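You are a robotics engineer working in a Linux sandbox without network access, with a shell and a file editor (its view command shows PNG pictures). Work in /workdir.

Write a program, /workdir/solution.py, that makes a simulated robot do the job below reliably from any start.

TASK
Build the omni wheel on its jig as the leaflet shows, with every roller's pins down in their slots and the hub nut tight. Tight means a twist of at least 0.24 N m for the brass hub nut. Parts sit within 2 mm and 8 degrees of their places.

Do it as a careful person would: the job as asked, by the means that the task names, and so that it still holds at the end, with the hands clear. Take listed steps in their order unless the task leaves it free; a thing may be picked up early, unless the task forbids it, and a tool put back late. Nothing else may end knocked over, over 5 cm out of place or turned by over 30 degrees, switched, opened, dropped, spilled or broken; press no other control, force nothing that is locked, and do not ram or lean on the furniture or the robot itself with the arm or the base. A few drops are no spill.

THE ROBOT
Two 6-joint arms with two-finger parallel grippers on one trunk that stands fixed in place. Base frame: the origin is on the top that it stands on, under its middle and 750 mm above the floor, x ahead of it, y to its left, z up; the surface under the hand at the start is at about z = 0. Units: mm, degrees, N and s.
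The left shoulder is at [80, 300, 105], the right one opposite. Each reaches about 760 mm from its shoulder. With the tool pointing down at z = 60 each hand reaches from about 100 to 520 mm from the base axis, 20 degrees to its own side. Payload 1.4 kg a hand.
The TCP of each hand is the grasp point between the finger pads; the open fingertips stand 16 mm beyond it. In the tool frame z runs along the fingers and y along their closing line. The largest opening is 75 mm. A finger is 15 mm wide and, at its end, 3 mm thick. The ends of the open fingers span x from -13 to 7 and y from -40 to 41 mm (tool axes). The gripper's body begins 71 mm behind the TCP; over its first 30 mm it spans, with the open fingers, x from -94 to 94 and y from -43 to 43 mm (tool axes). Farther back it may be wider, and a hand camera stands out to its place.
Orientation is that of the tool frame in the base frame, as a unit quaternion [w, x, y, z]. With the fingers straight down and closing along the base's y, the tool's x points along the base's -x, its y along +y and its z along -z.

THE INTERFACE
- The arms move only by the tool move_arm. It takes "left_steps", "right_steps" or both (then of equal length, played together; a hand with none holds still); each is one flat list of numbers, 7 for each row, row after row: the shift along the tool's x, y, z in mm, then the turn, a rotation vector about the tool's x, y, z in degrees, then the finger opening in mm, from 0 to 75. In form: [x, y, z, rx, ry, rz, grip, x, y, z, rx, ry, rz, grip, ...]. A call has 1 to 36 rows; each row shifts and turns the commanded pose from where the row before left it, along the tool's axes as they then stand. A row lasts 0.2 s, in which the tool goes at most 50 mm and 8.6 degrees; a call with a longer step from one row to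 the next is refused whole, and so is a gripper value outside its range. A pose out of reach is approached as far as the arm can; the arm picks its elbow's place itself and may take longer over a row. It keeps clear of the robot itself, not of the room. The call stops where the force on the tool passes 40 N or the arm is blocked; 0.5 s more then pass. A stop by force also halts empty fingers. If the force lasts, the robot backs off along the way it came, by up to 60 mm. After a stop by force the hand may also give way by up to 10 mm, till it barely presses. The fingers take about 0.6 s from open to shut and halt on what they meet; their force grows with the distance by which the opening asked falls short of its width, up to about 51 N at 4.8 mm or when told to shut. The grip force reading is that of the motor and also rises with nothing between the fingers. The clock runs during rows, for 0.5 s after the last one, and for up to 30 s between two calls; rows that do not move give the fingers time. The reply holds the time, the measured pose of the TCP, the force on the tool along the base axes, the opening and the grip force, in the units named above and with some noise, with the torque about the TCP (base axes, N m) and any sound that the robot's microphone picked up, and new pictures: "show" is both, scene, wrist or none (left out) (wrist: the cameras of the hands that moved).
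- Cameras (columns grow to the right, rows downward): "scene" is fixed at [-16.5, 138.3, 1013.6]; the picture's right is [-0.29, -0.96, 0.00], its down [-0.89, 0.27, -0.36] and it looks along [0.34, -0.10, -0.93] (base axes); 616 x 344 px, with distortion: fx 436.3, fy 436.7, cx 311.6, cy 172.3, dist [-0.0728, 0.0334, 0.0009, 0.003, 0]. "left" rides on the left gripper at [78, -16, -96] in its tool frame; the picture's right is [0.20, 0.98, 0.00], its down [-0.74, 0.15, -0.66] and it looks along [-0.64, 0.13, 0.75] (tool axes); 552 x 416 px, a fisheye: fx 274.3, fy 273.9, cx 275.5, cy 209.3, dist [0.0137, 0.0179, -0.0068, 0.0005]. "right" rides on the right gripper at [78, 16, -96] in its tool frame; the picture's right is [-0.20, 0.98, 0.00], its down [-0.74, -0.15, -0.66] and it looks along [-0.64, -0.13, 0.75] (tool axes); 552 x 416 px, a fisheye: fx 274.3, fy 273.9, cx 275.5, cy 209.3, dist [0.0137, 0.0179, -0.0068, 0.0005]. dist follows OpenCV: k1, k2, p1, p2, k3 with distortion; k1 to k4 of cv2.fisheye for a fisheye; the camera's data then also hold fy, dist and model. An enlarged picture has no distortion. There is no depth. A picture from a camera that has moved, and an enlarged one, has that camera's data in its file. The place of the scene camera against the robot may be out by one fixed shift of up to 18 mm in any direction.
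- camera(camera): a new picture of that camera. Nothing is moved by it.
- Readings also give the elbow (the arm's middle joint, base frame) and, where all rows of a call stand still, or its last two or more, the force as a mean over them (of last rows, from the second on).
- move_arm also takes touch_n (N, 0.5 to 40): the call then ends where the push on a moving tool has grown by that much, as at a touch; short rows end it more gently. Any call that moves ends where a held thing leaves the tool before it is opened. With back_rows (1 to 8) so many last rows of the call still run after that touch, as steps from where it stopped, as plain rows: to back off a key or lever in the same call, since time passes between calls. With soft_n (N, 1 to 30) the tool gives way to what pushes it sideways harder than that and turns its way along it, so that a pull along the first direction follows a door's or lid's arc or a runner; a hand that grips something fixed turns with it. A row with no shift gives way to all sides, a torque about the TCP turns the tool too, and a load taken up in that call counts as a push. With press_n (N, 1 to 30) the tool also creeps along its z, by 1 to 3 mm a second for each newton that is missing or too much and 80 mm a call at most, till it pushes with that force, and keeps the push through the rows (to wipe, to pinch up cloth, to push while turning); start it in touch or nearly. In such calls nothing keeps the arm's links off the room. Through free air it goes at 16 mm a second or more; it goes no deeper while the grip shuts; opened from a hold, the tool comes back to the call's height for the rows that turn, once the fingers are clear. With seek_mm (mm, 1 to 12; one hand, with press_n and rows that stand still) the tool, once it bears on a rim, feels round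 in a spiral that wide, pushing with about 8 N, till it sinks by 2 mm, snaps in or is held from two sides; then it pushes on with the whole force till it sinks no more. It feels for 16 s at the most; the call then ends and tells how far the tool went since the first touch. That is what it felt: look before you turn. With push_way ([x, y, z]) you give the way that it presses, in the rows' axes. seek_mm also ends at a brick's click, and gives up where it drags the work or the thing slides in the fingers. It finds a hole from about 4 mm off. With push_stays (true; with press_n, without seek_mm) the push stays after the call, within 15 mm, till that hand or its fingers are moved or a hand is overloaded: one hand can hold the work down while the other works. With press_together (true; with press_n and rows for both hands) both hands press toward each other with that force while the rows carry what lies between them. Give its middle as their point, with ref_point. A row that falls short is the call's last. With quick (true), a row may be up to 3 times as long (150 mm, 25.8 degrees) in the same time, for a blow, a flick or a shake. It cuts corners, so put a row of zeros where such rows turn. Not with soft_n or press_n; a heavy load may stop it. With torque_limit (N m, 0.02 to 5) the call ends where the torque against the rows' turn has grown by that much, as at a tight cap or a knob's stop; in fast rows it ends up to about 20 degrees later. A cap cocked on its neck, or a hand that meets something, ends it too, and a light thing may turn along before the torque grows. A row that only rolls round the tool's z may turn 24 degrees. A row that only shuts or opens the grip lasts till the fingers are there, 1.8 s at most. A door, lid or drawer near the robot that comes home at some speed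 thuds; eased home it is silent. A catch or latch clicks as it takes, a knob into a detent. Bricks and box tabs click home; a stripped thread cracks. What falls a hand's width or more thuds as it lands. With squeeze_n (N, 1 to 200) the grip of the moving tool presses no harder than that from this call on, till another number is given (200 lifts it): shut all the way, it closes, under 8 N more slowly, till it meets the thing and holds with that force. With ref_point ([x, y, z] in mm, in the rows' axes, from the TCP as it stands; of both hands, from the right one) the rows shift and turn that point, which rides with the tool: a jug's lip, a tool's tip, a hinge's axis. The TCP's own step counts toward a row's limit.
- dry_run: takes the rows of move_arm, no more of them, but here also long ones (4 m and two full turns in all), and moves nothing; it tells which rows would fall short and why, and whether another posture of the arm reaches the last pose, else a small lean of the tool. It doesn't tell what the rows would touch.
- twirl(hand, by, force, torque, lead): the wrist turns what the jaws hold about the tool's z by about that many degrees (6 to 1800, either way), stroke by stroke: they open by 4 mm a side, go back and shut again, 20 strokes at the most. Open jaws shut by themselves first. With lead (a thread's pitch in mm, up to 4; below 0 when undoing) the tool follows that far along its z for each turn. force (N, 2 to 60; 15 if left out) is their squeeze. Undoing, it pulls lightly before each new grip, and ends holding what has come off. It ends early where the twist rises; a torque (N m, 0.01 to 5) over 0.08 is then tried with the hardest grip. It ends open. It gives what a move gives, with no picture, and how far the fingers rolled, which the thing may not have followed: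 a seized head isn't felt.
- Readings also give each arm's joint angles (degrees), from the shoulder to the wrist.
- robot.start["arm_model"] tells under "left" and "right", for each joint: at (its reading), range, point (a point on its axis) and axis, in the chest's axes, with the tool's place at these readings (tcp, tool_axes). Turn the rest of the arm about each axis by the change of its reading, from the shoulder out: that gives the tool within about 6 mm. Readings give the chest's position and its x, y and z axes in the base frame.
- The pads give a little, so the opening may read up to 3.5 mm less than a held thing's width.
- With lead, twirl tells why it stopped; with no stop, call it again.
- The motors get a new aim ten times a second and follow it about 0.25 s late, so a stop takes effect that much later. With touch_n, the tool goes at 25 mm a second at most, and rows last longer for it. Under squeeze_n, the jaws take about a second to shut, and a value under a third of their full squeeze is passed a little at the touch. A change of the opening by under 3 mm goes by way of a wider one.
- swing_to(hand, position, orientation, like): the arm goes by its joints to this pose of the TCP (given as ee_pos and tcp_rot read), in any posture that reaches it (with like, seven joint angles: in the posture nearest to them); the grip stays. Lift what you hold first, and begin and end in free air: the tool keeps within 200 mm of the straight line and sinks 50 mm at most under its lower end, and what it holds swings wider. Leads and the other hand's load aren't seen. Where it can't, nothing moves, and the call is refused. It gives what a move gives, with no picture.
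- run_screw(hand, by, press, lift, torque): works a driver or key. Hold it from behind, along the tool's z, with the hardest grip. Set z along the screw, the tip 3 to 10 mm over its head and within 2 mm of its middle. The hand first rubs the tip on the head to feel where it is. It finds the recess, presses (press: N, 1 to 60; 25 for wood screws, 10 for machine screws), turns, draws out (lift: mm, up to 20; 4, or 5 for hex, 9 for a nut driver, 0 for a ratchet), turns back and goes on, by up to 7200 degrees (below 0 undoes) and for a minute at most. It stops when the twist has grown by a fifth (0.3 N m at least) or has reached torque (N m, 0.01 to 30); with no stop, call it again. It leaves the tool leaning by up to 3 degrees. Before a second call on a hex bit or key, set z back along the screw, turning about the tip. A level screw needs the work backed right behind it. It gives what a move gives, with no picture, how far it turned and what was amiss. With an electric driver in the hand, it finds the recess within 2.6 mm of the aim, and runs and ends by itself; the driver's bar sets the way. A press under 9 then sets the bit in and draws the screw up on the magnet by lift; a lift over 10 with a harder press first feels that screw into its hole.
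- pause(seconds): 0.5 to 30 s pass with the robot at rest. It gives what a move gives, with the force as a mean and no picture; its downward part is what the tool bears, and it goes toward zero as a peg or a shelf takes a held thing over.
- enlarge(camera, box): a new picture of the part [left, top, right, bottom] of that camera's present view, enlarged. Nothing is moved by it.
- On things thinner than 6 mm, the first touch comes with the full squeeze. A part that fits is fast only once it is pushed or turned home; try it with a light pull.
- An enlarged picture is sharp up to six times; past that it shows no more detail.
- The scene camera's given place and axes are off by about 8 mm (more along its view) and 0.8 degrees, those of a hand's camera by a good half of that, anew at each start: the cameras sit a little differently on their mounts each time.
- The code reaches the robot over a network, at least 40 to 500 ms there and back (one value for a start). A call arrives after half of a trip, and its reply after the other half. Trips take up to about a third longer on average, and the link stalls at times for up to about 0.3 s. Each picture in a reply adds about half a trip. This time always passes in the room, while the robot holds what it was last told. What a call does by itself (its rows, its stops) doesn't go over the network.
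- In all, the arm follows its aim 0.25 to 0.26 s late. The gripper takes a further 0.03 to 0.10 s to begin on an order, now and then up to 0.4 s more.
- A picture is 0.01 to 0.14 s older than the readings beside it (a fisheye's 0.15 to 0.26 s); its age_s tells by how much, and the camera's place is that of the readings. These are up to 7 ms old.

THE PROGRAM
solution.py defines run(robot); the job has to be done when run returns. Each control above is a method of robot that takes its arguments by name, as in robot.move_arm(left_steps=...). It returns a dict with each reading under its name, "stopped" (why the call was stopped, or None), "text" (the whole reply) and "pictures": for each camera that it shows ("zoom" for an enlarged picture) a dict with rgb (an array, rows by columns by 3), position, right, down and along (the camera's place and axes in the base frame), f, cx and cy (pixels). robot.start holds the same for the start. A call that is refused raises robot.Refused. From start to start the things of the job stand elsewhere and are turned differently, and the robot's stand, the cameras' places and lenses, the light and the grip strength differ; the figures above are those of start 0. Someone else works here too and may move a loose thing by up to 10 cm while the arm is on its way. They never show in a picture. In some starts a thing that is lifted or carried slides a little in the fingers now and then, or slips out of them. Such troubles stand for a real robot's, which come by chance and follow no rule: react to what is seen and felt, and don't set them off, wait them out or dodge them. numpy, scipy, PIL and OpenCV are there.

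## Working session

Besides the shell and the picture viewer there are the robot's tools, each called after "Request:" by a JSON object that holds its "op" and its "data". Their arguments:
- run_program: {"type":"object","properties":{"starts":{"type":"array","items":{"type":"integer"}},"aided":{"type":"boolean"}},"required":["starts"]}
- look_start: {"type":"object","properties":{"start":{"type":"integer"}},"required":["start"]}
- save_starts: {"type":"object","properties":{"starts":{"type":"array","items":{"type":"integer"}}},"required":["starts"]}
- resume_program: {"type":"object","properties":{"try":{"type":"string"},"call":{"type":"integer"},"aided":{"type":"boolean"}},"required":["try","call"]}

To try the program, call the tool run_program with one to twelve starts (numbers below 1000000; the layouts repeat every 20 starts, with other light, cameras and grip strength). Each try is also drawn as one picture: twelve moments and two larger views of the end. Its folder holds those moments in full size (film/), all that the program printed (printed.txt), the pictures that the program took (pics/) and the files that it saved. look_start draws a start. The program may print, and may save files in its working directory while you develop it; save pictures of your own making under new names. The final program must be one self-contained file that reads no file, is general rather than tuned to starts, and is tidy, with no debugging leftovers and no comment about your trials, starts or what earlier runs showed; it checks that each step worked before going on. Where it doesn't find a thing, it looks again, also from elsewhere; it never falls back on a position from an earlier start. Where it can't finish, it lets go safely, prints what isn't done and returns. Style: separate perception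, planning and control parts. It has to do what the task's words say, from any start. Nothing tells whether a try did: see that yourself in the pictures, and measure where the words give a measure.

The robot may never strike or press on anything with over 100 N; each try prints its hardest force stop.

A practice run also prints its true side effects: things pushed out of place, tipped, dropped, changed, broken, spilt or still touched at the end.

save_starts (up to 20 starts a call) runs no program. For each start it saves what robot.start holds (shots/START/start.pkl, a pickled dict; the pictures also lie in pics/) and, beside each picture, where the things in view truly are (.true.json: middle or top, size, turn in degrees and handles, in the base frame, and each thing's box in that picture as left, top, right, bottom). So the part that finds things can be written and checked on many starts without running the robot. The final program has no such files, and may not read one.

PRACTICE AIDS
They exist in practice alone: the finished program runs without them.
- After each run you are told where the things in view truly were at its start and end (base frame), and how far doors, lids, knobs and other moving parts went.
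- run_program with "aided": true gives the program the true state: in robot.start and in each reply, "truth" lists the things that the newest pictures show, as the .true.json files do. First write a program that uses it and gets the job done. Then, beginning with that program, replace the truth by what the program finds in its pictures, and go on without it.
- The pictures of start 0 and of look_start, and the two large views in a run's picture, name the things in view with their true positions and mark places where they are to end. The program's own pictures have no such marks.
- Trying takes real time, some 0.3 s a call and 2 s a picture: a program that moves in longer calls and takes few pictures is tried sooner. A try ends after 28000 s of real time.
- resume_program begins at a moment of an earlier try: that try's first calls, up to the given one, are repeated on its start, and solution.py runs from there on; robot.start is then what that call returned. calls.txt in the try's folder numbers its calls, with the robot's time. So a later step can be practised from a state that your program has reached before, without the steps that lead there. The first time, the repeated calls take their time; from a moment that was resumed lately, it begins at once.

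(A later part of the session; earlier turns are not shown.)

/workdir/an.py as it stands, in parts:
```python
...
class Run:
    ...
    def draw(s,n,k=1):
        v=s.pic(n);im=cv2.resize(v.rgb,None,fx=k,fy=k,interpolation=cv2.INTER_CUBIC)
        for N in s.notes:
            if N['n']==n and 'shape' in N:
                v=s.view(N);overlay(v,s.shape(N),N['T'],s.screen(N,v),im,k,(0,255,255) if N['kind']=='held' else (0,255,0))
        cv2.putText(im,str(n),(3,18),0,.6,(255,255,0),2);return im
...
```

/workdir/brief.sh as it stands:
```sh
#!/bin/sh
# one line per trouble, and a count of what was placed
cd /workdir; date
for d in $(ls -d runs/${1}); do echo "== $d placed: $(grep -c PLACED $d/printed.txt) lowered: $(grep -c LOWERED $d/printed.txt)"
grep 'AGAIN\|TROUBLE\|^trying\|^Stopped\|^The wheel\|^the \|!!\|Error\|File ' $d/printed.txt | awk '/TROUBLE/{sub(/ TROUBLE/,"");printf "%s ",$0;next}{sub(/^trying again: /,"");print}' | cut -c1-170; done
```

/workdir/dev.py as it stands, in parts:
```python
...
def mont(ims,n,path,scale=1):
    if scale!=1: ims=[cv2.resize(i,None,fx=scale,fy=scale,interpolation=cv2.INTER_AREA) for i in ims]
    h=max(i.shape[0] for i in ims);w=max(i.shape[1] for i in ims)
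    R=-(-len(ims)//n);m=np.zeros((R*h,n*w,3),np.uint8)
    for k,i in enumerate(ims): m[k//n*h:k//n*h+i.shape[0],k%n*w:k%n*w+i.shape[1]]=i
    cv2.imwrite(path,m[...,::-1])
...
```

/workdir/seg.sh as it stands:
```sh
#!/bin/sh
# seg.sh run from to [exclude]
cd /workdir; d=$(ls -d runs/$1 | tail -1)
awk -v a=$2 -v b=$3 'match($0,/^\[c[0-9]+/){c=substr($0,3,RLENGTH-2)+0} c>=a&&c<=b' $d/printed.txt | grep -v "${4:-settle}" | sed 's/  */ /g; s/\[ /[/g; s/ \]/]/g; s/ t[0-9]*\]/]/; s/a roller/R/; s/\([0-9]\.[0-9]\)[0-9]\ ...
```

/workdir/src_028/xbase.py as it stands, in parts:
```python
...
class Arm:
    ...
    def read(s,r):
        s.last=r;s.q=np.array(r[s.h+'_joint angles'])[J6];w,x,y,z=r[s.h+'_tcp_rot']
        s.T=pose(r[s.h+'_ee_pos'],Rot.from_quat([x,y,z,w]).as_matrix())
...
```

Request:
{"op": "run_program", "data": {"starts": [20,24,25,26,28,29,31,33,36,37,38,39]}}

```text
start 20: the program ran to its end; ended at 2621 s after 879 calls; force stops 0; side effects: none; picture: runs/031_start20/film.png
truly, at the start (base frame, mm): steel wheel jig middle [292.0, 58.0, 13.0], turned -4.0 degrees; grey hub plate middle [244.0, 321.0, 34.0], turned -94.0 degrees; blue middle plate middle [306.0, 449.0, 15.0], turned -80.0 degrees; white cover plate middle [386.0, 315.0, 11.0], turned -104.0 degrees; red roller middle [253.0, -103.0, 14.0], turned -177.0 degrees; red roller middle [257.0, -184.0, 14.0], turned -177.0 degrees; red roller middle [261.0, -266.0, 14.0], turned -177.0 degrees; red roller middle [315.0, -100.0, 14.0], turned -177.0 degrees; red roller middle [319.0, -182.0, 14.0], turned -177.0 degrees; red roller middle [323.0, -263.0, 14.0], turned -177.0 degrees; red roller middle [377.0, -97.0, 14.0], turned -177.0 degrees; red roller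 middle [381.0, -179.0, 14.0], turned -177.0 degrees; red roller middle [385.0, -261.0, 14.0], turned -177.0 degrees; red roller middle [439.0, -94.0, 14.0], turned -177.0 degrees; red roller middle [443.0, -176.0, 14.0], turned -177.0 degrees; red roller middle [447.0, -258.0, 14.0], turned -177.0 degrees
truly, at the end (base frame, mm): steel wheel jig middle [292.0, 58.0, 13.0], turned -4.0 degrees; grey hub plate middle [292.0, 58.0, 46.0], turned 173.0 degrees; blue middle plate middle [292.0, 58.0, 43.0], turned -127.0 degrees; white cover plate middle [292.0, 58.0, 60.0], turned -127.0 degrees; red roller middle [272.0, 103.0, 50.0], turned -34.0 degrees; red roller middle [311.0, 12.0, 50.0], turned -34.0 degrees; red roller middle [246.0, 38.0, 29.0], turned -9.0 degrees; red roller middle [261.0, 18.0, 50.0], turned -39.0 degrees; red roller middle [286.0, 8.0, 29.0], turned -8.0 degrees; red roller middle [252.0, 88.0, 29.0], turned -5.0 degrees; red roller middle [243.0, 64.0, 50.0], turned -7.0 degrees; red roller middle [341.0, 51.0, 50.0], turned -38.0 degrees; red roller middle [298.0, 107.0, 29.0], turned -8.0 degrees; red roller middle [322.0, 97.0, 50.0], turned -39.0 degrees; red roller middle [332.0, 28.0, 29.0], turned -3.0 degrees; red roller middle [338.0, 77.0, 29.0], turned 0.0 degrees

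start 24: the program ran to its end; ended at 2128 s after 744 calls; force stops 0; side effects: none; picture: runs/031_start24/film.png
truly, at the start (base frame, mm): steel wheel jig middle [181.0, 69.0, 13.0], turned -178.0 degrees; grey hub plate middle [238.0, 308.0, 34.0], turned -101.0 degrees; blue middle plate middle [314.0, 428.0, 15.0], turned -87.0 degrees; white cover plate middle [378.0, 285.0, 11.0], turned -111.0 degrees; red roller middle [255.0, -166.0, 14.0], turned 179.0 degrees; red roller middle [253.0, -248.0, 14.0], turned 179.0 degrees; red roller middle [318.0, -85.0, 14.0], turned 179.0 degrees; red roller middle [317.0, -167.0, 14.0], turned 179.0 degrees; red roller middle [315.0, -249.0, 14.0], turned 179.0 degrees; red roller middle [380.0, -86.0, 14.0], turned 179.0 degrees; red roller middle [379.0, -168.0, 14.0], turned 179.0 degrees; red roller middle [377.0, -250.0, 14.0], turned 179.0 degrees; red roller middle [442.0, -87.0, 14.0], turned 179.0 degrees; red roller middle [441.0, -169.0, 14.0], turned 179.0 degrees; red roller middle [439.0, -251.0, 14.0], turned 179.0 degrees; brass hub nut middle [427.0, 400.0, 11.0], turned -101.0 degrees
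truly, at the end (base frame, mm): steel wheel jig middle [181.0, 69.0, 13.0], turned -178.0 degrees; grey hub plate middle [181.0, 69.0, 46.0], turned 120.0 degrees; blue middle plate middle [181.0, 69.0, 43.0], turned 180.0 degrees; white cover plate middle [181.0, 69.0, 60.0], turned -120.0 degrees; red roller middle [206.0, 26.0, 50.0], turned -12.0 degrees; red roller middle [131.0, 69.0, 50.0], turned -5.0 degrees; red roller middle [156.0, 25.0, 50.0], turned -7.0 degrees; red roller middle [156.0, 112.0, 50.0], turned -7.0 degrees; red roller middle [206.0, 112.0, 50.0], turned -8.0 degrees; red roller middle [138.0, 44.0, 29.0], turned -68.0 degrees; red roller middle [231.0, 68.0, 50.0], turned -6.0 degrees; red roller middle [181.0, 19.0, 29.0], turned -63.0 degrees; red roller middle [181.0, 119.0, 29.0], turned -71.0 degrees; red roller middle [224.0, 44.0, 29.0], turned -60.0 degrees; red roller middle [138.0, 94.0, 29.0], turned -71.0 degrees; red roller middle [224.0, 94.0, 29.0], turned -72.0 degrees

start 25: the simulator could not run this start; take another

start 26: the program ran to its end; ended at 2121 s after 753 calls; force stops 0; side effects: none; picture: runs/031_start26/film.png
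truly, at the start (base frame, mm): steel wheel jig middle [233.0, 100.0, 13.0], turned -123.0 degrees; grey hub plate middle [253.0, 332.0, 34.0], turned -97.0 degrees; blue middle plate middle [322.0, 456.0, 15.0], turned -83.0 degrees; white cover plate middle [394.0, 317.0, 11.0], turned -107.0 degrees; red roller middle [253.0, -151.0, 14.0], turned -180.0 degrees; red roller middle [254.0, -233.0, 14.0], turned -180.0 degrees; red roller middle [315.0, -69.0, 14.0], turned -180.0 degrees; red roller middle [315.0, -151.0, 14.0], turned -180.0 degrees; red roller middle [316.0, -233.0, 14.0], turned -180.0 degrees; red roller middle [377.0, -68.0, 14.0], turned -180.0 degrees; red roller middle [377.0, -150.0, 14.0], turned -180.0 degrees; red roller middle [378.0, -232.0, 14.0], turned -180.0 degrees; red roller middle [439.0, -68.0, 14.0], turned -180.0 degrees; red roller middle [439.0, -150.0, 14.0], turned -180.0 degrees; red roller middle [440.0, -232.0, 14.0], turned -180.0 degrees; brass hub nut middle [666.0, 416.0, 7.0], turned -84.0 degrees
truly, at the end (base frame, mm): steel wheel jig middle [233.0, 100.0, 13.0], turned -124.0 degrees; grey hub plate middle [233.0, 100.0, 46.0], turned -127.0 degrees; blue middle plate middle [233.0, 100.0, 43.0], turned -127.0 degrees; white cover plate middle [233.0, 100.0, 60.0], turned -67.0 degrees; red roller middle [203.0, 60.0, 50.0], turned -44.0 degrees; red roller middle [282.0, 93.0, 50.0], turned -36.0 degrees; red roller middle [252.0, 54.0, 50.0], turned -36.0 degrees; red roller middle [184.0, 106.0, 50.0], turned -36.0 degrees; red roller middle [214.0, 146.0, 50.0], turned -40.0 degrees; red roller middle [263.0, 140.0, 50.0], turned -43.0 degrees; red roller middle [279.0, 119.0, 29.0], turned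 50.0 degrees; red roller middle [227.0, 50.0, 29.0], turned 44.0 degrees; red roller middle [193.0, 130.0, 29.0], turned -37.0 degrees; red roller middle [273.0, 70.0, 29.0], turned 47.0 degrees; red roller middle [187.0, 80.0, 29.0], turned 48.0 degrees; red roller middle [239.0, 150.0, 29.0], turned 49.0 degrees

start 28: the program ran to its end; ended at 2381 s after 830 calls; force stops 0; side effects: none; picture: runs/031_start28/film.png
truly, at the start (base frame, mm): steel wheel jig middle [168.0, 156.0, 13.0], turned -83.0 degrees; grey hub plate middle [259.0, 367.0, 34.0], turned -93.0 degrees; blue middle plate middle [317.0, 496.0, 15.0], turned -79.0 degrees; white cover plate middle [401.0, 364.0, 11.0], turned -103.0 degrees; red roller middle [259.0, -48.0, 14.0], turned 177.0 degrees; red roller middle [255.0, -130.0, 14.0], turned 177.0 degrees; red roller middle [251.0, -212.0, 14.0], turned 177.0 degrees; red roller middle [321.0, -51.0, 14.0], turned 177.0 degrees; red roller middle [317.0, -133.0, 14.0], turned 177.0 degrees; red roller middle [313.0, -215.0, 14.0], turned 177.0 degrees; red roller middle [383.0, -54.0, 14.0], turned 177.0 degrees; red roller middle [379.0, -136.0, 14.0], turned 177.0 degrees; red roller middle [375.0, -218.0, 14.0], turned 177.0 degrees; red roller middle [445.0, -57.0, 14.0], turned 177.0 degrees; red roller middle [441.0, -139.0, 14.0], turned 177.0 degrees; red roller middle [437.0, -221.0, 14.0], turned 177.0 degrees
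truly, at the end (base frame, mm): steel wheel jig middle [168.0, 156.0, 13.0], turned -83.0 degrees; grey hub plate middle [168.0, 156.0, 46.0], turned 155.0 degrees; blue middle plate middle [168.0, 156.0, 43.0], turned 155.0 degrees; white cover plate middle [168.0, 156.0, 60.0], turned -145.0 degrees; red roller middle [213.0, 135.0, 50.0], turned -116.0 degrees; red roller middle [123.0, 176.0, 50.0], turned -116.0 degrees; red roller middle [127.0, 127.0, 50.0], turned -118.0 degrees; red roller middle [172.0, 106.0, 50.0], turned -115.0 degrees; red roller middle [163.0, 205.0, 50.0], turned -116.0 degrees; red roller middle [209.0, 184.0, 50.0], turned -117.0 degrees; red roller middle [217.0, 160.0, 29.0], turned 73.0 degrees; red roller middle [147.0, 110.0, 29.0], turned 68.0 degrees; red roller middle [139.0, 197.0, 29.0], turned 60.0 degrees; red roller middle [196.0, 115.0, 29.0], turned 65.0 degrees; red roller middle [118.0, 151.0, 29.0], turned 80.0 degrees; red roller middle [189.0, 201.0, 29.0], turned 48.0 degrees

start 29: the program ran to its end; ended at 2032 s after 680 calls; force stops 0; side effects: none; picture: runs/031_start29/film.png
truly, at the start (base frame, mm): steel wheel jig middle [271.0, 62.0, 13.0], turned 165.0 degrees; grey hub plate middle [222.0, 312.0, 34.0], turned -94.0 degrees; blue middle plate middle [284.0, 439.0, 15.0], turned -80.0 degrees; white cover plate middle [364.0, 305.0, 11.0], turned -104.0 degrees; red roller middle [217.0, -93.0, 14.0], turned -180.0 degrees; red roller middle [217.0, -175.0, 14.0], turned -180.0 degrees; red roller middle [217.0, -257.0, 14.0], turned 180.0 degrees; red roller middle [279.0, -93.0, 14.0], turned -180.0 degrees; red roller middle [279.0, -175.0, 14.0], turned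 -180.0 degrees; red roller middle [279.0, -257.0, 14.0], turned -180.0 degrees; red roller middle [341.0, -93.0, 14.0], turned -180.0 degrees; red roller middle [341.0, -175.0, 14.0], turned -180.0 degrees; red roller middle [341.0, -257.0, 14.0], turned -180.0 degrees; red roller middle [403.0, -93.0, 14.0], turned -180.0 degrees; red roller middle [403.0, -175.0, 14.0], turned -180.0 degrees; red roller middle [403.0, -257.0, 14.0], turned -180.0 degrees
truly, at the end (base frame, mm): steel wheel jig middle [271.0, 62.0, 13.0], turned 165.0 degrees; grey hub plate middle [271.0, 62.0, 46.0], turned 163.0 degrees; blue middle plate middle [271.0, 62.0, 43.0], turned -137.0 degrees; white cover plate middle [271.0, 62.0, 60.0], turned -138.0 degrees; red roller middle [319.0, 46.0, 50.0], turned -59.0 degrees; red roller middle [224.0, 77.0, 50.0], turned -62.0 degrees; red roller middle [234.0, 28.0, 50.0], turned -64.0 degrees; red roller middle [281.0, 13.0, 50.0], turned -59.0 degrees; red roller middle [307.0, 96.0, 50.0], turned -63.0 degrees; red roller middle [260.0, 110.0, 50.0], turned -61.0 degrees; red roller middle [320.0, 73.0, 29.0], turned -117.0 degrees; red roller middle [256.0, 14.0, 29.0], turned 145.0 degrees; red roller middle [237.0, 98.0, 29.0], turned 62.0 degrees; red roller middle [305.0, 25.0, 29.0], turned 168.0 degrees; red roller middle [222.0, 51.0, 29.0], turned 106.0 degrees; red roller middle [286.0, 109.0, 29.0], turned 127.0 degrees

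start 31: the program ran to its end; ended at 2168 s after 731 calls; force stops 0; side effects: none; picture: runs/031_start31/film.png
truly, at the start (base frame, mm): steel wheel jig middle [182.0, 123.0, 13.0], turned 36.0 degrees; grey hub plate middle [288.0, 309.0, 34.0], turned -90.0 degrees; blue middle plate middle [340.0, 441.0, 15.0], turned -76.0 degrees; white cover plate middle [430.0, 313.0, 11.0], turned -100.0 degrees; red roller middle [264.0, -67.0, 14.0], turned -179.0 degrees; red roller middle [265.0, -149.0, 14.0], turned -179.0 degrees; red roller middle [266.0, -231.0, 14.0], turned -179.0 degrees; red roller middle [326.0, -66.0, 14.0], turned -179.0 degrees; red roller middle [327.0, -148.0, 14.0], turned -179.0 degrees; red roller middle [328.0, -230.0, 14.0], turned -179.0 degrees; red roller middle [388.0, -65.0, 14.0], turned -179.0 degrees; red roller middle [389.0, -147.0, 14.0], turned -179.0 degrees; red roller middle [390.0, -229.0, 14.0], turned -179.0 degrees; red roller middle [450.0, -64.0, 14.0], turned -179.0 degrees; red roller middle [451.0, -146.0, 14.0], turned -179.0 degrees; red roller middle [452.0, -228.0, 14.0], turned -179.0 degrees
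truly, at the end (base frame, mm): steel wheel jig middle [182.0, 123.0, 13.0], turned 36.0 degrees; grey hub plate middle [182.0, 123.0, 46.0], turned -147.0 degrees; blue middle plate middle [182.0, 123.0, 43.0], turned -147.0 degrees; white cover plate middle [182.0, 123.0, 60.0], turned 93.0 degrees; red roller middle [226.0, 100.0, 50.0], turned -12.0 degrees; red roller middle [137.0, 145.0, 50.0], turned -12.0 degrees; red roller middle [140.0, 95.0, 50.0], turned -12.0 degrees; red roller middle [184.0, 73.0, 50.0], turned -13.0 degrees; red roller middle [224.0, 150.0, 50.0], turned 33.0 degrees; red roller middle [132.0, 120.0, 29.0], turned -5.0 degrees; red roller middle [179.0, 172.0, 50.0], turned -13.0 degrees; red roller middle [159.0, 78.0, 29.0], turned -8.0 degrees; red roller middle [205.0, 167.0, 29.0], turned -8.0 degrees; red roller middle [232.0, 125.0, 29.0], turned -8.0 degrees; red roller middle [209.0, 81.0, 29.0], turned -10.0 degrees; red roller middle [154.0, 165.0, 29.0], turned -57.0 degrees

start 33: the simulator could not run this start; take another

start 36: the program ran to its end; ended at 2035 s after 669 calls; force stops 0; side effects: none; picture: runs/031_start36/film.png
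truly, at the start (base frame, mm): steel wheel jig middle [160.0, 109.0, 13.0], turned 105.0 degrees; grey hub plate middle [219.0, 316.0, 34.0], turned -91.0 degrees; blue middle plate middle [274.0, 446.0, 15.0], turned -77.0 degrees; white cover plate middle [361.0, 316.0, 11.0], turned -101.0 degrees; red roller middle [211.0, -67.0, 14.0], turned 180.0 degrees; red roller middle [211.0, -149.0, 14.0], turned 180.0 degrees; red roller middle [211.0, -231.0, 14.0], turned 180.0 degrees; red roller middle [273.0, -67.0, 14.0], turned 180.0 degrees; red roller middle [273.0, -149.0, 14.0], turned 180.0 degrees; red roller middle [273.0, -231.0, 14.0], turned 180.0 degrees; red roller middle [335.0, -68.0, 14.0], turned 180.0 degrees; red roller middle [335.0, -150.0, 14.0], turned 180.0 degrees; red roller middle [335.0, -232.0, 14.0], turned 180.0 degrees; red roller middle [397.0, -68.0, 14.0], turned 180.0 degrees; red roller middle [397.0, -150.0, 14.0], turned 180.0 degrees; red roller middle [397.0, -232.0, 14.0], turned 180.0 degrees
truly, at the end (base frame, mm): steel wheel jig middle [160.0, 109.0, 13.0], turned 105.0 degrees; grey hub plate middle [160.0, 109.0, 46.0], turned 162.0 degrees; blue middle plate middle [160.0, 109.0, 43.0], turned -137.0 degrees; white cover plate middle [160.0, 109.0, 60.0], turned -137.0 degrees; red roller middle [207.0, 94.0, 50.0], turned -66.0 degrees; red roller middle [148.0, 158.0, 50.0], turned -63.0 degrees; red roller middle [112.0, 123.0, 50.0], turned -64.0 degrees; red roller middle [124.0, 75.0, 50.0], turned -73.0 degrees; red roller middle [209.0, 120.0, 29.0], turned 101.0 degrees; red roller middle [196.0, 143.0, 50.0], turned -69.0 degrees; red roller middle [170.0, 60.0, 50.0], turned -62.0 degrees;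 red roller middle [145.0, 61.0, 29.0], turned 147.0 degrees; red roller middle [126.0, 145.0, 29.0], turned 68.0 degrees; red roller middle [194.0, 72.0, 29.0], turned 162.0 degrees; red roller middle [111.0, 98.0, 29.0], turned 102.0 degrees; red roller middle [175.0, 156.0, 29.0], turned 94.0 degrees

start 37: the program ran to its end; ended at 2123 s after 692 calls; force stops 0; side effects: none; picture: runs/031_start37/film.png
truly, at the start (base frame, mm): steel wheel jig middle [178.0, 70.0, 13.0], turned 42.0 degrees; grey hub plate middle [273.0, 339.0, 34.0], turned -93.0 degrees; blue middle plate middle [331.0, 468.0, 15.0], turned -79.0 degrees; white cover plate middle [405.0, 104.0, 7.0], turned 96.0 degrees; red roller middle [267.0, -93.0, 14.0], turned -180.0 degrees; red roller middle [267.0, -175.0, 14.0], turned -180.0 degrees; red roller middle [267.0, -257.0, 14.0], turned 180.0 degrees; red roller middle [329.0, -93.0, 14.0], turned -180.0 degrees; red roller middle [329.0, -175.0, 14.0], turned -180.0 degrees; red roller middle [329.0, -257.0, 14.0], turned -180.0 degrees; red roller middle [391.0, -93.0, 14.0], turned -180.0 degrees; red roller middle [391.0, -175.0, 14.0], turned -180.0 degrees; red roller middle [391.0, -257.0, 14.0], turned -180.0 degrees; red roller middle [453.0, -93.0, 14.0], turned -180.0 degrees; red roller middle [453.0, -175.0, 14.0], turned -180.0 degrees; red roller middle [453.0, -257.0, 14.0], turned -180.0 degrees
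truly, at the end (base frame, mm): steel wheel jig middle [178.0, 70.0, 13.0], turned 41.0 degrees; grey hub plate middle [178.0, 70.0, 46.0], turned -141.0 degrees; blue middle plate middle [178.0, 70.0, 43.0], turned -141.0 degrees; white cover plate middle [178.0, 70.0, 60.0], turned 99.0 degrees; red roller middle [224.0, 51.0, 50.0], turned -49.0 degrees; red roller middle [139.0, 38.0, 50.0], turned 31.0 degrees; red roller middle [185.0, 20.0, 50.0], turned -52.0 degrees; red roller middle [132.0, 88.0, 50.0], turned -50.0 degrees; red roller middle [228.0, 77.0, 29.0], turned 96.0 degrees; red roller middle [129.0, 62.0, 29.0], turned 95.0 degrees; red roller middle [170.0, 119.0, 50.0], turned -53.0 degrees; red roller middle [160.0, 23.0, 29.0], turned 98.0 degrees; red roller middle [147.0, 108.0, 29.0], turned 69.0 degrees; red roller middle [217.0, 100.0, 50.0], turned -55.0 degrees; red roller middle [209.0, 30.0, 29.0], turned 75.0 degrees; red roller middle [196.0, 116.0, 29.0], turned 119.0 degrees

start 38: the program ran to its end; ended at 2143 s after 744 calls; force stops 0; side effects: none; picture: runs/031_start38/film.png
truly, at the start (base frame, mm): steel wheel jig middle [359.0, 46.0, 13.0], turned -82.0 degrees; grey hub plate middle [262.0, 249.0, 34.0], turned -90.0 degrees; blue middle plate middle [313.0, 381.0, 15.0], turned -76.0 degrees; white cover plate middle [404.0, 253.0, 11.0], turned -100.0 degrees; red roller middle [246.0, -134.0, 14.0], turned -175.0 degrees; red roller middle [254.0, -216.0, 14.0], turned -175.0 degrees; red roller middle [261.0, -297.0, 14.0], turned -175.0 degrees; red roller middle [308.0, -128.0, 14.0], turned -175.0 degrees; red roller middle [316.0, -210.0, 14.0], turned -175.0 degrees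; red roller middle [323.0, -292.0, 14.0], turned -175.0 degrees; red roller middle [370.0, -123.0, 14.0], turned -175.0 degrees; red roller middle [377.0, -204.0, 14.0], turned -175.0 degrees; red roller middle [385.0, -286.0, 14.0], turned -175.0 degrees; red roller middle [432.0, -117.0, 14.0], turned -175.0 degrees; red roller middle [439.0, -199.0, 14.0], turned -175.0 degrees; red roller middle [447.0, -280.0, 14.0], turned -175.0 degrees
truly, at the end (base frame, mm): steel wheel jig middle [359.0, 46.0, 13.0], turned -82.0 degrees; grey hub plate middle [359.0, 46.0, 46.0], turned -144.0 degrees; blue middle plate middle [359.0, 46.0, 43.0], turned 156.0 degrees; white cover plate middle [359.0, 46.0, 60.0], turned -144.0 degrees; red roller middle [354.0, 95.0, 50.0], turned -60.0 degrees; red roller middle [404.0, 26.0, 50.0], turned -68.0 degrees; red roller middle [399.0, 76.0, 50.0], turned -66.0 degrees; red roller middle [364.0, -4.0, 50.0], turned -55.0 degrees; red roller middle [314.0, 66.0, 50.0], turned -58.0 degrees; red roller middle [310.0, 40.0, 29.0], turned 88.0 degrees; red roller middle [318.0, 16.0, 50.0], turned -73.0 degrees; red roller middle [339.0, 0.0, 29.0], turned -64.0 degrees; red roller middle [330.0, 86.0, 29.0], turned 51.0 degrees; red roller middle [409.0, 51.0, 29.0], turned 85.0 degrees; red roller middle [388.0, 5.0, 29.0], turned 57.0 degrees; red roller middle [380.0, 91.0, 29.0], turned 123.0 degrees

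start 39: the program ran to its end; ended at 2372 s after 930 calls; force stops 0; side effects: none; picture: runs/031_start39/film.png
truly, at the start (base frame, mm): steel wheel jig middle [360.0, 71.0, 13.0], turned -73.0 degrees; grey hub plate middle [229.0, 320.0, 34.0], turned -104.0 degrees; blue middle plate middle [310.0, 436.0, 15.0], turned -90.0 degrees; white cover plate middle [368.0, 291.0, 11.0], turned -114.0 degrees; red roller middle [267.0, -93.0, 14.0], turned -180.0 degrees; red roller middle [267.0, -175.0, 14.0], turned 180.0 degrees; red roller middle [267.0, -257.0, 14.0], turned -180.0 degrees; red roller middle [329.0, -93.0, 14.0], turned -180.0 degrees; red roller middle [329.0, -175.0, 14.0], turned -180.0 degrees; red roller middle [329.0, -257.0, 14.0], turned -180.0 degrees; red roller middle [391.0, -93.0, 14.0], turned -180.0 degrees; red roller middle [391.0, -175.0, 14.0], turned -180.0 degrees; red roller middle [391.0, -257.0, 14.0], turned -180.0 degrees; red roller middle [453.0, -93.0, 14.0], turned -180.0 degrees; red roller middle [453.0, -175.0, 14.0], turned -180.0 degrees; red roller middle [453.0, -257.0, 14.0], turned -180.0 degrees
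truly, at the end (base frame, mm): white cover plate middle [360.0, 71.0, 61.0], turned -130.0 degrees; brass hub nut middle [438.0, 404.0, 11.0], turned -25.0 degrees; red plug middle [250.0, -448.0, 10.0], turned -180.0 degrees; red plug middle [294.0, -448.0, 10.0], turned 180.0 degrees; blue plug middle [212.0, -449.0, 9.0], turned -180.0 degrees; wheel plates tray middle [304.0, 382.0, 21.0], turned -100.0 degrees; green plug middle [332.0, -447.0, 11.0], turned 180.0 degrees; blue plug middle [168.0, -449.0, 9.0], turned 180.0 degrees; green plug middle [376.0, -447.0, 11.0], turned -180.0 degrees; red lead middle [272.0, -549.0, 7.0]; leads tray middle [190.0, -525.0, 21.0], turned -180.0 degrees; white plug middle [130.0, -446.0, 10.0], turned 180.0 degrees; blue lead middle [190.0, -548.0, 7.0]; green lead middle [354.0, -549.0, 7.0]; white plug middle [86.0, -446.0, 10.0], turned -180.0 degrees; white lead middle [108.0, -549.0, 7.0]
```

```bash
cd /workdir && ./brief.sh '031*'
```

```text
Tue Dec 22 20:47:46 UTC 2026
== runs/031_start20 placed: 16 lowered: 17
[c387 p114 t1110] a roller isn't where it was
[c486 p141 t1387] a roller can't be taken so that it fits
[c581 p166 t1676] a roller can't be taken so that it fits
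The wheel is built and its nut is tight.
== runs/031_start24 placed: 16 lowered: 19
[c476 p162 t1301] AGAIN the wheel isn't where it was
[c479 p163 t1311] the wheel isn't where it was
[c510 p170 t1404] AGAIN the wheel isn't where it was
[c514 p172 t1417] the wheel isn't where it was
[c546 p179 t1507] AGAIN the wheel isn't where it was
[c548 p180 t1515] the wheel isn't where it was
The wheel is built and its nut is tight.
== runs/031_start25 placed: 2 lowered: 2
   !! 47 move_arm ['stopped in row 8 (left hand): the held thing left the tool; the commanded pose is now the measured one']
[c49 p20 t117] the left arm stopped: stopped in row 8 (left hand): the held thing left the tool; the commanded pose is now the measured one
== runs/031_start26 placed: 16 lowered: 18
[c603 p172 t1588] the brass hub nut isn't where it was
The wheel is built and its nut is tight.
== runs/031_start28 placed: 20 lowered: 24
[c201 p64 t509] AGAIN a roller doesn't go in
[c366 p108 t966] the blue middle plate isn't home
The wheel is built and its nut is tight.
== runs/031_start29 placed: 16 lowered: 17
The wheel is built and its nut is tight.
== runs/031_start31 placed: 16 lowered: 17
The wheel is built and its nut is tight.
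== runs/031_start33 placed: 3 lowered: 4
== runs/031_start36 placed: 16 lowered: 16
The wheel is built and its nut is tight.
== runs/031_start37 placed: 16 lowered: 16
The wheel is built and its nut is tight.
== runs/031_start38 placed: 16 lowered: 17
[c210 p61 t514] a roller isn't where it was
The wheel is built and its nut is tight.
== runs/031_start39 placed: 17 lowered: 15
[c120 p37 t254] a roller isn't where it was
[c129 p39 t271] a roller isn't where it was
[c731 p186 t1827] the fingers didn't close on the brass hub nut
[c760 p191 t1906] the fingers didn't close on the brass hub nut
[c788 p196 t1982] the fingers didn't close on the brass hub nut
[c816 p201 t2059] the fingers didn't close on the brass hub nut
[c844 p206 t2135] the fingers didn't close on the brass hub nut
[c873 p211 t2213] the fingers didn't close on the brass hub nut
[c900 p216 t2289] the fingers didn't close on the brass hub nut
[c928 p221 t2364] the fingers didn't close on the brass hub nut
Stopped: gave up on the brass hub nut. Not done: the brass hub nut.
```

```bash
cd /workdir && ./seg.sh '031*t39' 700 732 xx | cut -c1-150; tail -n 3 runs/031_start25/printed.txt runs/031_start33/printed.txt | cut -c1-200; ls runs/031_start25; python3 an.py '031*t39' r183 185 186
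```

```text
[c701 p181] held 0.9 467.5 [-1.8 -0.1 22.1] [-0.2 0.1 -57.3] d [-0.0 0.0 -0.0] w 46.9
[c701 p181] see wheel 0.7 577.3 [343.4 72.2 0.0] d [-0.5 0.3 -0.1] tilt 0.6 yaw 49.38
[c701 p181] LOWERED the white cover plate 5.0 [0.0 -0.5 0. 0.5 0.4 5.0] [-1.8, 2.3, 1.4]
[c702 p181] down? 1.9 [5.9, -3.9, 3.8]
[c709 p181] settle left 2 [0.1 -0.0 -0.1 0.0 0.0 0.3] [0.2 1.1 0.8 -0.7 0.7 0.5] [-0.6 -1.2 1.0]
[c710 p182] see the white cover plate 0.9 525.8 [343.5 71.7 53.9] d [0.4 0.0 0.7] tilt 0.2 yaw 49.63
[c710 p182] PLACED the white cover plate [0.3 -0.3 0.7] 0.78
[c713 p182] settle left 15 [0.0 0.5 0.0 -0.0 0.0 0.2] [0.3 0.5 0.8 -0.7 0.7 0.5] [0.4 -0.0 -2.0]
[c715 p184] see the brass hub nut 0.9 331.4 [430.2 389.6 5.4] d [-4.7 -0.6 3.4] tilt 0.0 yaw -6.87
[c716 p184] settle left 9 [-0.1 -0.7 1.1 -0.5 -0.0 -0.1] [0.4 1.6 -0.2 -0.1 0.7 0.8] [-2.0 0.5 0.3]
[c717 p185] see the brass hub nut 1.0 346.0 [430.9 389.3 4.0] d [0.7 -0.2 -1.4] tilt 0.2 yaw -6.86
[c718 p185] settle left 4 [-0.4 -1. -0.9 0.9 -0.6 -0.6] [0.8 2.2 1.2 -1.3 1.3 1.4] [0.7 2.1 10.6]
[c719 p186] see the brass hub nut 0.8 311.1 [430.8 389.5 2.9] d [-0.0 0.0 -0.9] tilt 0.2 yaw -7.01
[c720 p186] settle left 0 [-0.6 -3.2 -2.2 3.2 -1.1 -0.7] [1.1 4.7 2.8 -3.9 2.0 1.6] [0.6 2.0 31.0]
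[c721 p186] settle left 0 [-0.6 -3.1 -2.2 3.1 -1.2 -0.5] [1.3 5.1 3.0 -4.3 2.2 1.6] [0.5 1.8 30.7]
[c722 p186] settle left 0 [-0.7 -3.1 -2.2 3.1 -1.2 -0.6] [1.4 5.4 3.3 -4.6 2.4 1.7] [0.7 2.1 30.3]
[c723 p186] settle left 0 [-0.7 -3.1 -2.2 3.1 -1.4 -0.8] [1.5 5.5 3.6 -4.9 2.7 1.9] [1.0 2.1 30.4]
[c724 p186] settle left 0 [-0.6 -3.2 -1.9 2.8 -1.2 -0.7] [1.5 5.6 3.6 -5.0 2.7 1.9] [0.9 1.9 30.1]
[c725 p186] settle left 0 [-0.7 -3.3 -1.9 2.7 -1.3 -0.7] [1.6 5.7 3.7 -5.0 2.9 2.0] [0.8 2.1 30.1]
[c726 p186] settle left 0 [-0.5 -3.4 -1.7 2.5 -1. -0.5] [1.5 5.8 3.8 -4.8 2.8 1.9] [0.9 1.6 29.9]
[c728 p186] gripped 0.0 27.4 [1.9 0. 47.8]
[c731 p186] TROUBLE
trying again: the fingers didn't close on the brass hub nut
==> runs/031_start25/printed.txt <==
[c154 p52 t363]     settle right 13 [ 0.07 -0.3   1.31 -0.37  0.1   0.1 ] [ 0.35  1.44 -0.45 -0.45  0.65  0.75] [-1.14 -1.93 -4.04]
[c155 p53 t363]   held 1.0 101.38 [-2.41 -0.15 11.14] [-57.3   -0.18   0.26] d [-0.42 -0.15  0.91] w 18.5
[c155 p53 t363]   see wheel 0.86 1190.99 [287.94 129.58   0.29] d [ 1.35 -0.81  0.27] tilt 0.22 yaw 47.54

==> runs/031_start33/printed.txt <==
[c152 p48 t369]   see a roller 0.98 99.75 [214.98 111.53  29.89] d [ 0.05 -0.4   1.56] tilt 0.93 yaw -158.07
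[c152 p48 t369]   see wheel 0.81 718.17 [234.27  65.36   2.04] d [ 0.13 -0.19  1.85] tilt 0.1 yaw 22.58
[c152 p48 t369] PLACED a roller [ 0.74 -0.08  0.07] 1.1
pics
printed.txt
solution.py
```

View /workdir/v/a.png

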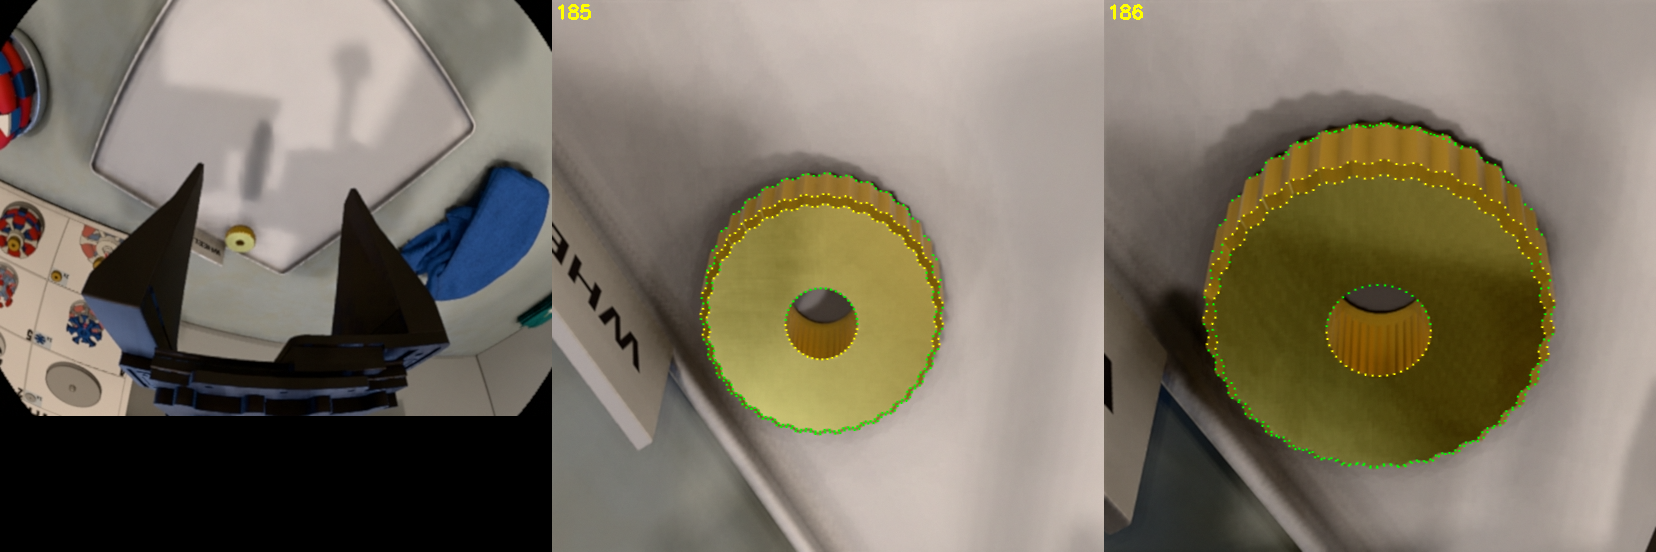

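```bash
cd /workdir && python3 - <<'E'
import re,glob,numpy as np
a=[];b=[]
for f in glob.glob('runs/031*/printed.txt')+glob.glob('runs/028*/printed.txt'):
    prev=False
    for l in open(f):
        s='settle' in l
        if s and not ('t39' in f and int(l[2:l.index(' ')])>716):
            v=[np.array(x.split(),float) for x in re.findall(r'\[([-\d. e]+)\]',l)]
            n=int(re.search(r'(left|right) (\d+)',l)[2])
            (b if prev and n==0 else a).append(v[2][2])
        prev=s
for x in (a,b): print(len(x),np.percentile(x,[0,1,50,90,99,99.9,100]).round(1))
E
./seg.sh '031*t20' 388 488 'settle\|see wheel' | cut -c1-130 | tail -32; ./seg.sh '031*t24' 462 490 | cut -c1-130
```

```text
2886 [-9.3 -4.2  0.1  2.1  4.3  6.5  8.4]
459 [-4.2 -3.2  0.6  2.7  5.8 16.4 17. ]
[c392 p115] see R 0.3 41.7 [249.4 101.7 60.5] d [-0.2 -7.3 8.9] tilt 2.5 yaw -155.91
[c392 p115] see R 0.2 28.3 [245.1 113.8 61.8] d [-4.4 4.7 0.2] tilt 1.5 yaw -153.68
[c401 p118] see R 0.4 64.6 [569.3 -47.6 15.1] d [7.4 4.9 1.1] tilt 2.3 yaw -164.1
[c402 p119] see R 0.4 61.0 [618.0 145.4 11.5] d [0.6 -0.2 -2.4] tilt 4.5 yaw -132.13
[c403 p120] see R 0.4 84.5 [530.4 -15.2 13.8] d [8.3 -0.2 -0.1] tilt 0.7 yaw 56.79
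[c404 p121] see R 1.0 169.7 [348.8 -171.2 16.2] d [-2.5 -0.4 2.2] tilt 11.0 yaw -176.5
[c408 p122] see R 0.9 195.8 [348.0 -171.2 14.8] d [-0.7 -0.0 -1.3] tilt 11.2 yaw -176.27
[c410 p123] see R 0.9 194.4 [348.2 -171.1 15.3] d [0.2 0.1 0.4] tilt 10.9 yaw -176.26
[c413 p123] gripped 18.7 24.1 [-1.8 0. 10.8]
[c418 p123] set down [0.4 0.7 0.4] [-0.1 -0. -0.9] [-1.2, -1.6, 5.3]
[c425 p125] see R 1.0 173.1 [347.9 -170.2 15.5] d [-1.4 -0.6 1.5] tilt 10.6 yaw -176.72
[c427 p126] see R 0.9 197.0 [348.1 -170.2 14.8] d [0.1 0.0 -0.7] tilt 10.8 yaw -176.69
[c429 p127] see R 0.9 195.2 [348.1 -170.0 15.3] d [0.0 0.2 0.4] tilt 10.6 yaw -176.75
[c432 p127] gripped 18.6 20.2 [-1.2 0. 11.7]
[c437 p127] set down [1.2 0.7 0.9] [-0.1 -0.0 -0.9] [-3.1, -1.5, 5.0]
[c444 p129] see R 1.0 172.7 [348.8 -169.1 16.0] d [-1.6 -0.3 2.0] tilt 11.7 yaw -176.75
[c446 p130] see R 0.9 195.5 [348.8 -168.9 15.5] d [-0.0 0.2 -0.5] tilt 11.9 yaw -176.82
[c448 p131] see R 0.9 195.2 [348.7 -168.8 15.6] d [-0.1 0.1 0.1] tilt 11.6 yaw -176.87
[c451 p131] gripped 18.2 25.3 [-1.0 0. 12.0]
[c456 p131] set down [0.8 0.3 0.7] [-0.2 -0.0 -0.9] [-2.8, -1.3, 4.8]
[c463 p133] see R 0.4 60.3 [604.9 -5.2 16.8] d [-2.3 4.4 2.8] tilt 2.0 yaw 56.44
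[c464 p134] see R 0.3 53.9 [571.9 -33.9 12.8] d [9.8 8.3 -1.1] tilt 4.6 yaw -153.59
[c465 p135] see R 1.0 173.0 [349.3 -168.1 15.8] d [-1.2 -0.1 1.8] tilt 11.9 yaw -177.11
[c467 p136] see R 0.9 194.4 [348.8 -168.1 15.1] d [-0.5 -0.0 -0.6] tilt 12.0 yaw -177.07
[c469 p137] see R 0.9 193.7 [349.0 -168.0 15.5] d [0.2 0.0 0.3] tilt 11.7 yaw -177.2
[c472 p137] gripped 18.4 19.9 [-1.2 0. 11.0]
[c477 p137] set down [0.8 -0.1 0.5] [-0.1 -0.0 -0.9] [-2.0, -2.4, 4.5]
[c484 p139] see R 0.4 71.1 [605.2 -11.3 10.4] d [-2.3 -1.8 -3.5] tilt 6.0 yaw 47.04
[c485 p140] see R 0.3 55.9 [608.1 23.1 14.1] d [4.4 -1.3 0.1] tilt 1.1 yaw 146.77
[c486 p141] see R 1.0 174.1 [349.9 -168.1 16.1] d [-0.9 -0.1 2.1] tilt 12.2 yaw -177.92
[c486 p141] TROUBLE
trying again: R can't be taken so that it fits
[c466 p158] gripped 18.3 20.7 [-2.6 0. 10.3]
[c470 p159] held 0.9 91.9 [-3.5 -0.0 11.6] [-57.2 0.7 -0.4] d [-0.8 -0.0 1.2] w 18.3
[c470 p159] see wheel 0.6 1250.8 [194.6 66.6 0.0] d [0.0 0.1 -0.8] tilt 0.1 yaw 1.76
[c472 p160] held 0.9 97.6 [-3.1 -0.0 11.2] [-57.3 0.6 -0.1] d [0.4 0.0 -0.4] w 18.3
[c472 p160] see wheel 0.6 1044.2 [194.6 66.9 0.2] d [0.0 0.3 0.2] tilt 0.1 yaw 1.76
[c472 p160] line up [-0.8 -1.0 -0.3] 18.5 elbow 80.98
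[c474 p161] held 0.9 96.2 [-3.0 -0.0 11.1] [-57.3 0.6 -0.0] d [0.0 0.0 -0.1] w 18.3
[c474 p161] see wheel 0.6 1042.6 [194.7 66.7 0.0] d [0. -0.2 -0.1] tilt 0.1 yaw 1.75
[c474 p161] line up [0.2 -0.2 0.1] 17.7 elbow 81.1
[c476 p162] held 0.9 70.9 [-2.5 0.1 10.3] [-57.2 1.2 -0.6] d [0.4 0.2 -0.7] w 18.3
[c476 p162] see wheel 0.5 873.5 [194.3 66.5 0.0] d [-0.4 -0.2 -0.0] tilt 0.3 yaw 1.03
[c476 p162] see wheel 0.5 871.7 [194.3 66.5 0.0] d [-0.4 -0.2 -0.0] tilt 0.3 yaw 1.03
[c476 p162] AGAIN the wheel isn't where it was
[c479 p163] held 0.9 88.2 [-3.4 -0.0 11.5] [-57.2 0.7 -0.3] d [-0.8 -0.2 1.2] w 18.3
[c479 p163] see wheel 0.6 1206.1 [194.4 66.5 -0.1] d [-0.2 -0.1 -0.2] tilt 0.1 yaw 0.42
[c479 p163] see wheel 0.6 1206.1 [194.4 66.5 -0.1] d [-0.2 -0.1 -0.2] tilt 0.1 yaw 0.42
[c479 p163] TROUBLE
trying again: the wheel isn't where it was
[c482 p163] set down [-0.9 -0.9 -1.9] [-0. -0.0 -1.] [0.7, -0.4, 5.8]
[c490 p164] see R 0.4 59.5 [219. 27.1 49.4] d [-2.1 2.9 -0.6] tilt 6.7 yaw 37.74
[c490 p164] see R 0.4 57.2 [217.2 26.8 54.1] d [-3.8 2.6 -5.9] tilt 5.6 yaw 37.79
```

```bash
cd /workdir && ./seg.sh '031*t20' 380 388 | cut -c1-130; ./seg.sh '031*t20' 582 640 'settle\|see wheel\|R 0.[0-5]' | cut -c1-130 | head -24; python3 - <<'E'
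from an import *
r=Run('031*t24');r2=Run('031*t20')
mont([r.draw(162),r.draw(163),r2.draw(122)],3,'v/a.png',1)
import re
for f in sorted(glob.glob('runs/031*/printed.txt')+glob.glob('runs/028*/printed.txt')):
    v=np.array([[float(x) for x in m] for m in re.findall(r'see wheel ([\d.]+) ([\d.]+)',open(f).read())])
    print(f[5:-12],len(v),np.percentile(v[:,0],[0,5,50]).round(2),np.percentile(v[:,1],[0,5,50]).round())
E
```

```text
[c381 p112] see R 1.0 172.4 [359.4 -88.9 15.0] d [-0.8 -1.1 1.0] tilt 0.5 yaw 93.46
[c385 p113] see R 0.9 205.3 [359.2 -88.5 14.3] d [-0.2 0.3 -0.6] tilt 0.2 yaw 93.75
[c387 p114] see R 0.0 6.6 [358.4 -78.1 19.5] d [-0.7 10.3 5.2] tilt 0.6 yaw 93.33
[c387 p114] TROUBLE
trying again: R isn't where it was
[c584 p167] see R 0.4 49.4 [248.3 96.5 63.0] d [-3.4 -6.4 12.0] tilt 2.1 yaw -153.57
[c584 p167] see R 0.5 60.8 [252.6 99.6 53.2] d [0.8 -3.4 -7.8] tilt 1.1 yaw -156.87
[c591 p170] see R 0.9 203.2 [234.3 -103.2 20.0] d [-0.1 4.3 6.0] tilt 0.8 yaw 91.98
[c595 p171] see R 0.9 202.3 [233.3 -103.6 15.3] d [-1.0 -0.3 -4.7] tilt 0.5 yaw 92.01
[c599 p172] see R 0.9 189.1 [232.7 -103.2 15.7] d [-0.6 0.4 0.3] tilt 0.1 yaw 92.06
[c619 p172] gripped 18.3 24.8 [-1.5 0. 11.4]
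[c625 p173] held 0.9 97.5 [-1.6 -0.0 12.0] [57.3 0.0 0.2] d [-0.1 -0.0 0.6] w 18.3
[c627 p174] held 0.9 94.9 [-1.6 -0.1 12.1] [57.3 -0.0 -0.0] d [0.0 -0.0 0.0] w 18.3
[c627 p174] line up [-1.2 -0.6 0.1] 16.6 elbow 108.92
[c629 p175] held 0.9 96.4 [-1.6 -0.0 12.2] [57.3 -0.0 -0.0] d [-0.0 0.0 0.0] w 18.3
[c629 p175] line up [0.3 -0.3 0.0] 16.7 elbow 108.88
[c631 p176] held 0.9 71.7 [-1.3 -0.3 11.4] [57.2 0.6 0.8] d [0.3 -0.2 -0.7] w 18.3
[c631 p176] LOWERED R 0.1 [0.3 -1.4 0. -0.1 -0.0 0.9] [-3.2, 3.0, 6.1]
[c635 p177] see R 0.8 150.8 [250.8 102.6 51.0] d [-0.1 -0.6 1.8] tilt 0.3 yaw -155.12
[c635 p177] PLACED R [0.1 -0. 0.6] 0.97
[c640 p179] see R 0.9 201.5 [350.7 -150.6 14.5] d [-2.3 -0.2 0.5] tilt 0.0 yaw -176.42
028_start1 79 [0.49 0.67 0.77] [ 169.  551. 1016.]
028_start10 73 [0.68 0.69 0.77] [ 375.  635. 1031.]
028_start12 74 [0.6  0.64 0.72] [ 279.  618. 1018.]
028_start14 71 [0.66 0.7  0.78] [ 398.  609. 1019.]
028_start2 86 [0.61 0.65 0.72] [231. 533. 932.]
028_start3 75 [0.6  0.63 0.74] [204. 469. 973.]
028_start7 70 [0.66 0.69 0.76] [ 304.  514. 1013.]
028_start9 79 [0.61 0.64 0.75] [343. 530. 964.]
031_start20 76 [0.54 0.64 0.76] [ 201.  519. 1021.]
031_start24 93 [0.57 0.6  0.69] [244. 664. 989.]
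031_start25 9 [0.73 0.73 0.8 ] [ 805.  808. 1120.]
031_start26 73 [0.6  0.62 0.74] [311. 586. 962.]
031_start28 89 [0.66 0.69 0.78] [197. 370. 951.]
031_start29 72 [0.67 0.69 0.75] [ 281.  651. 1053.]
031_start31 73 [0.61 0.62 0.72] [ 215.  459. 1012.]
031_start33 14 [0.72 0.72 0.8 ] [675. 703. 837.]
031_start36 69 [0.66 0.69 0.78] [ 353.  678. 1115.]
031_start37 69 [0.62 0.65 0.76] [ 268.  472. 1022.]
031_start38 70 [0.68 0.7  0.79] [ 327.  634. 1062.]
031_start39 80 [0.66 0.69 0.77] [ 242.  720. 1122.]
```

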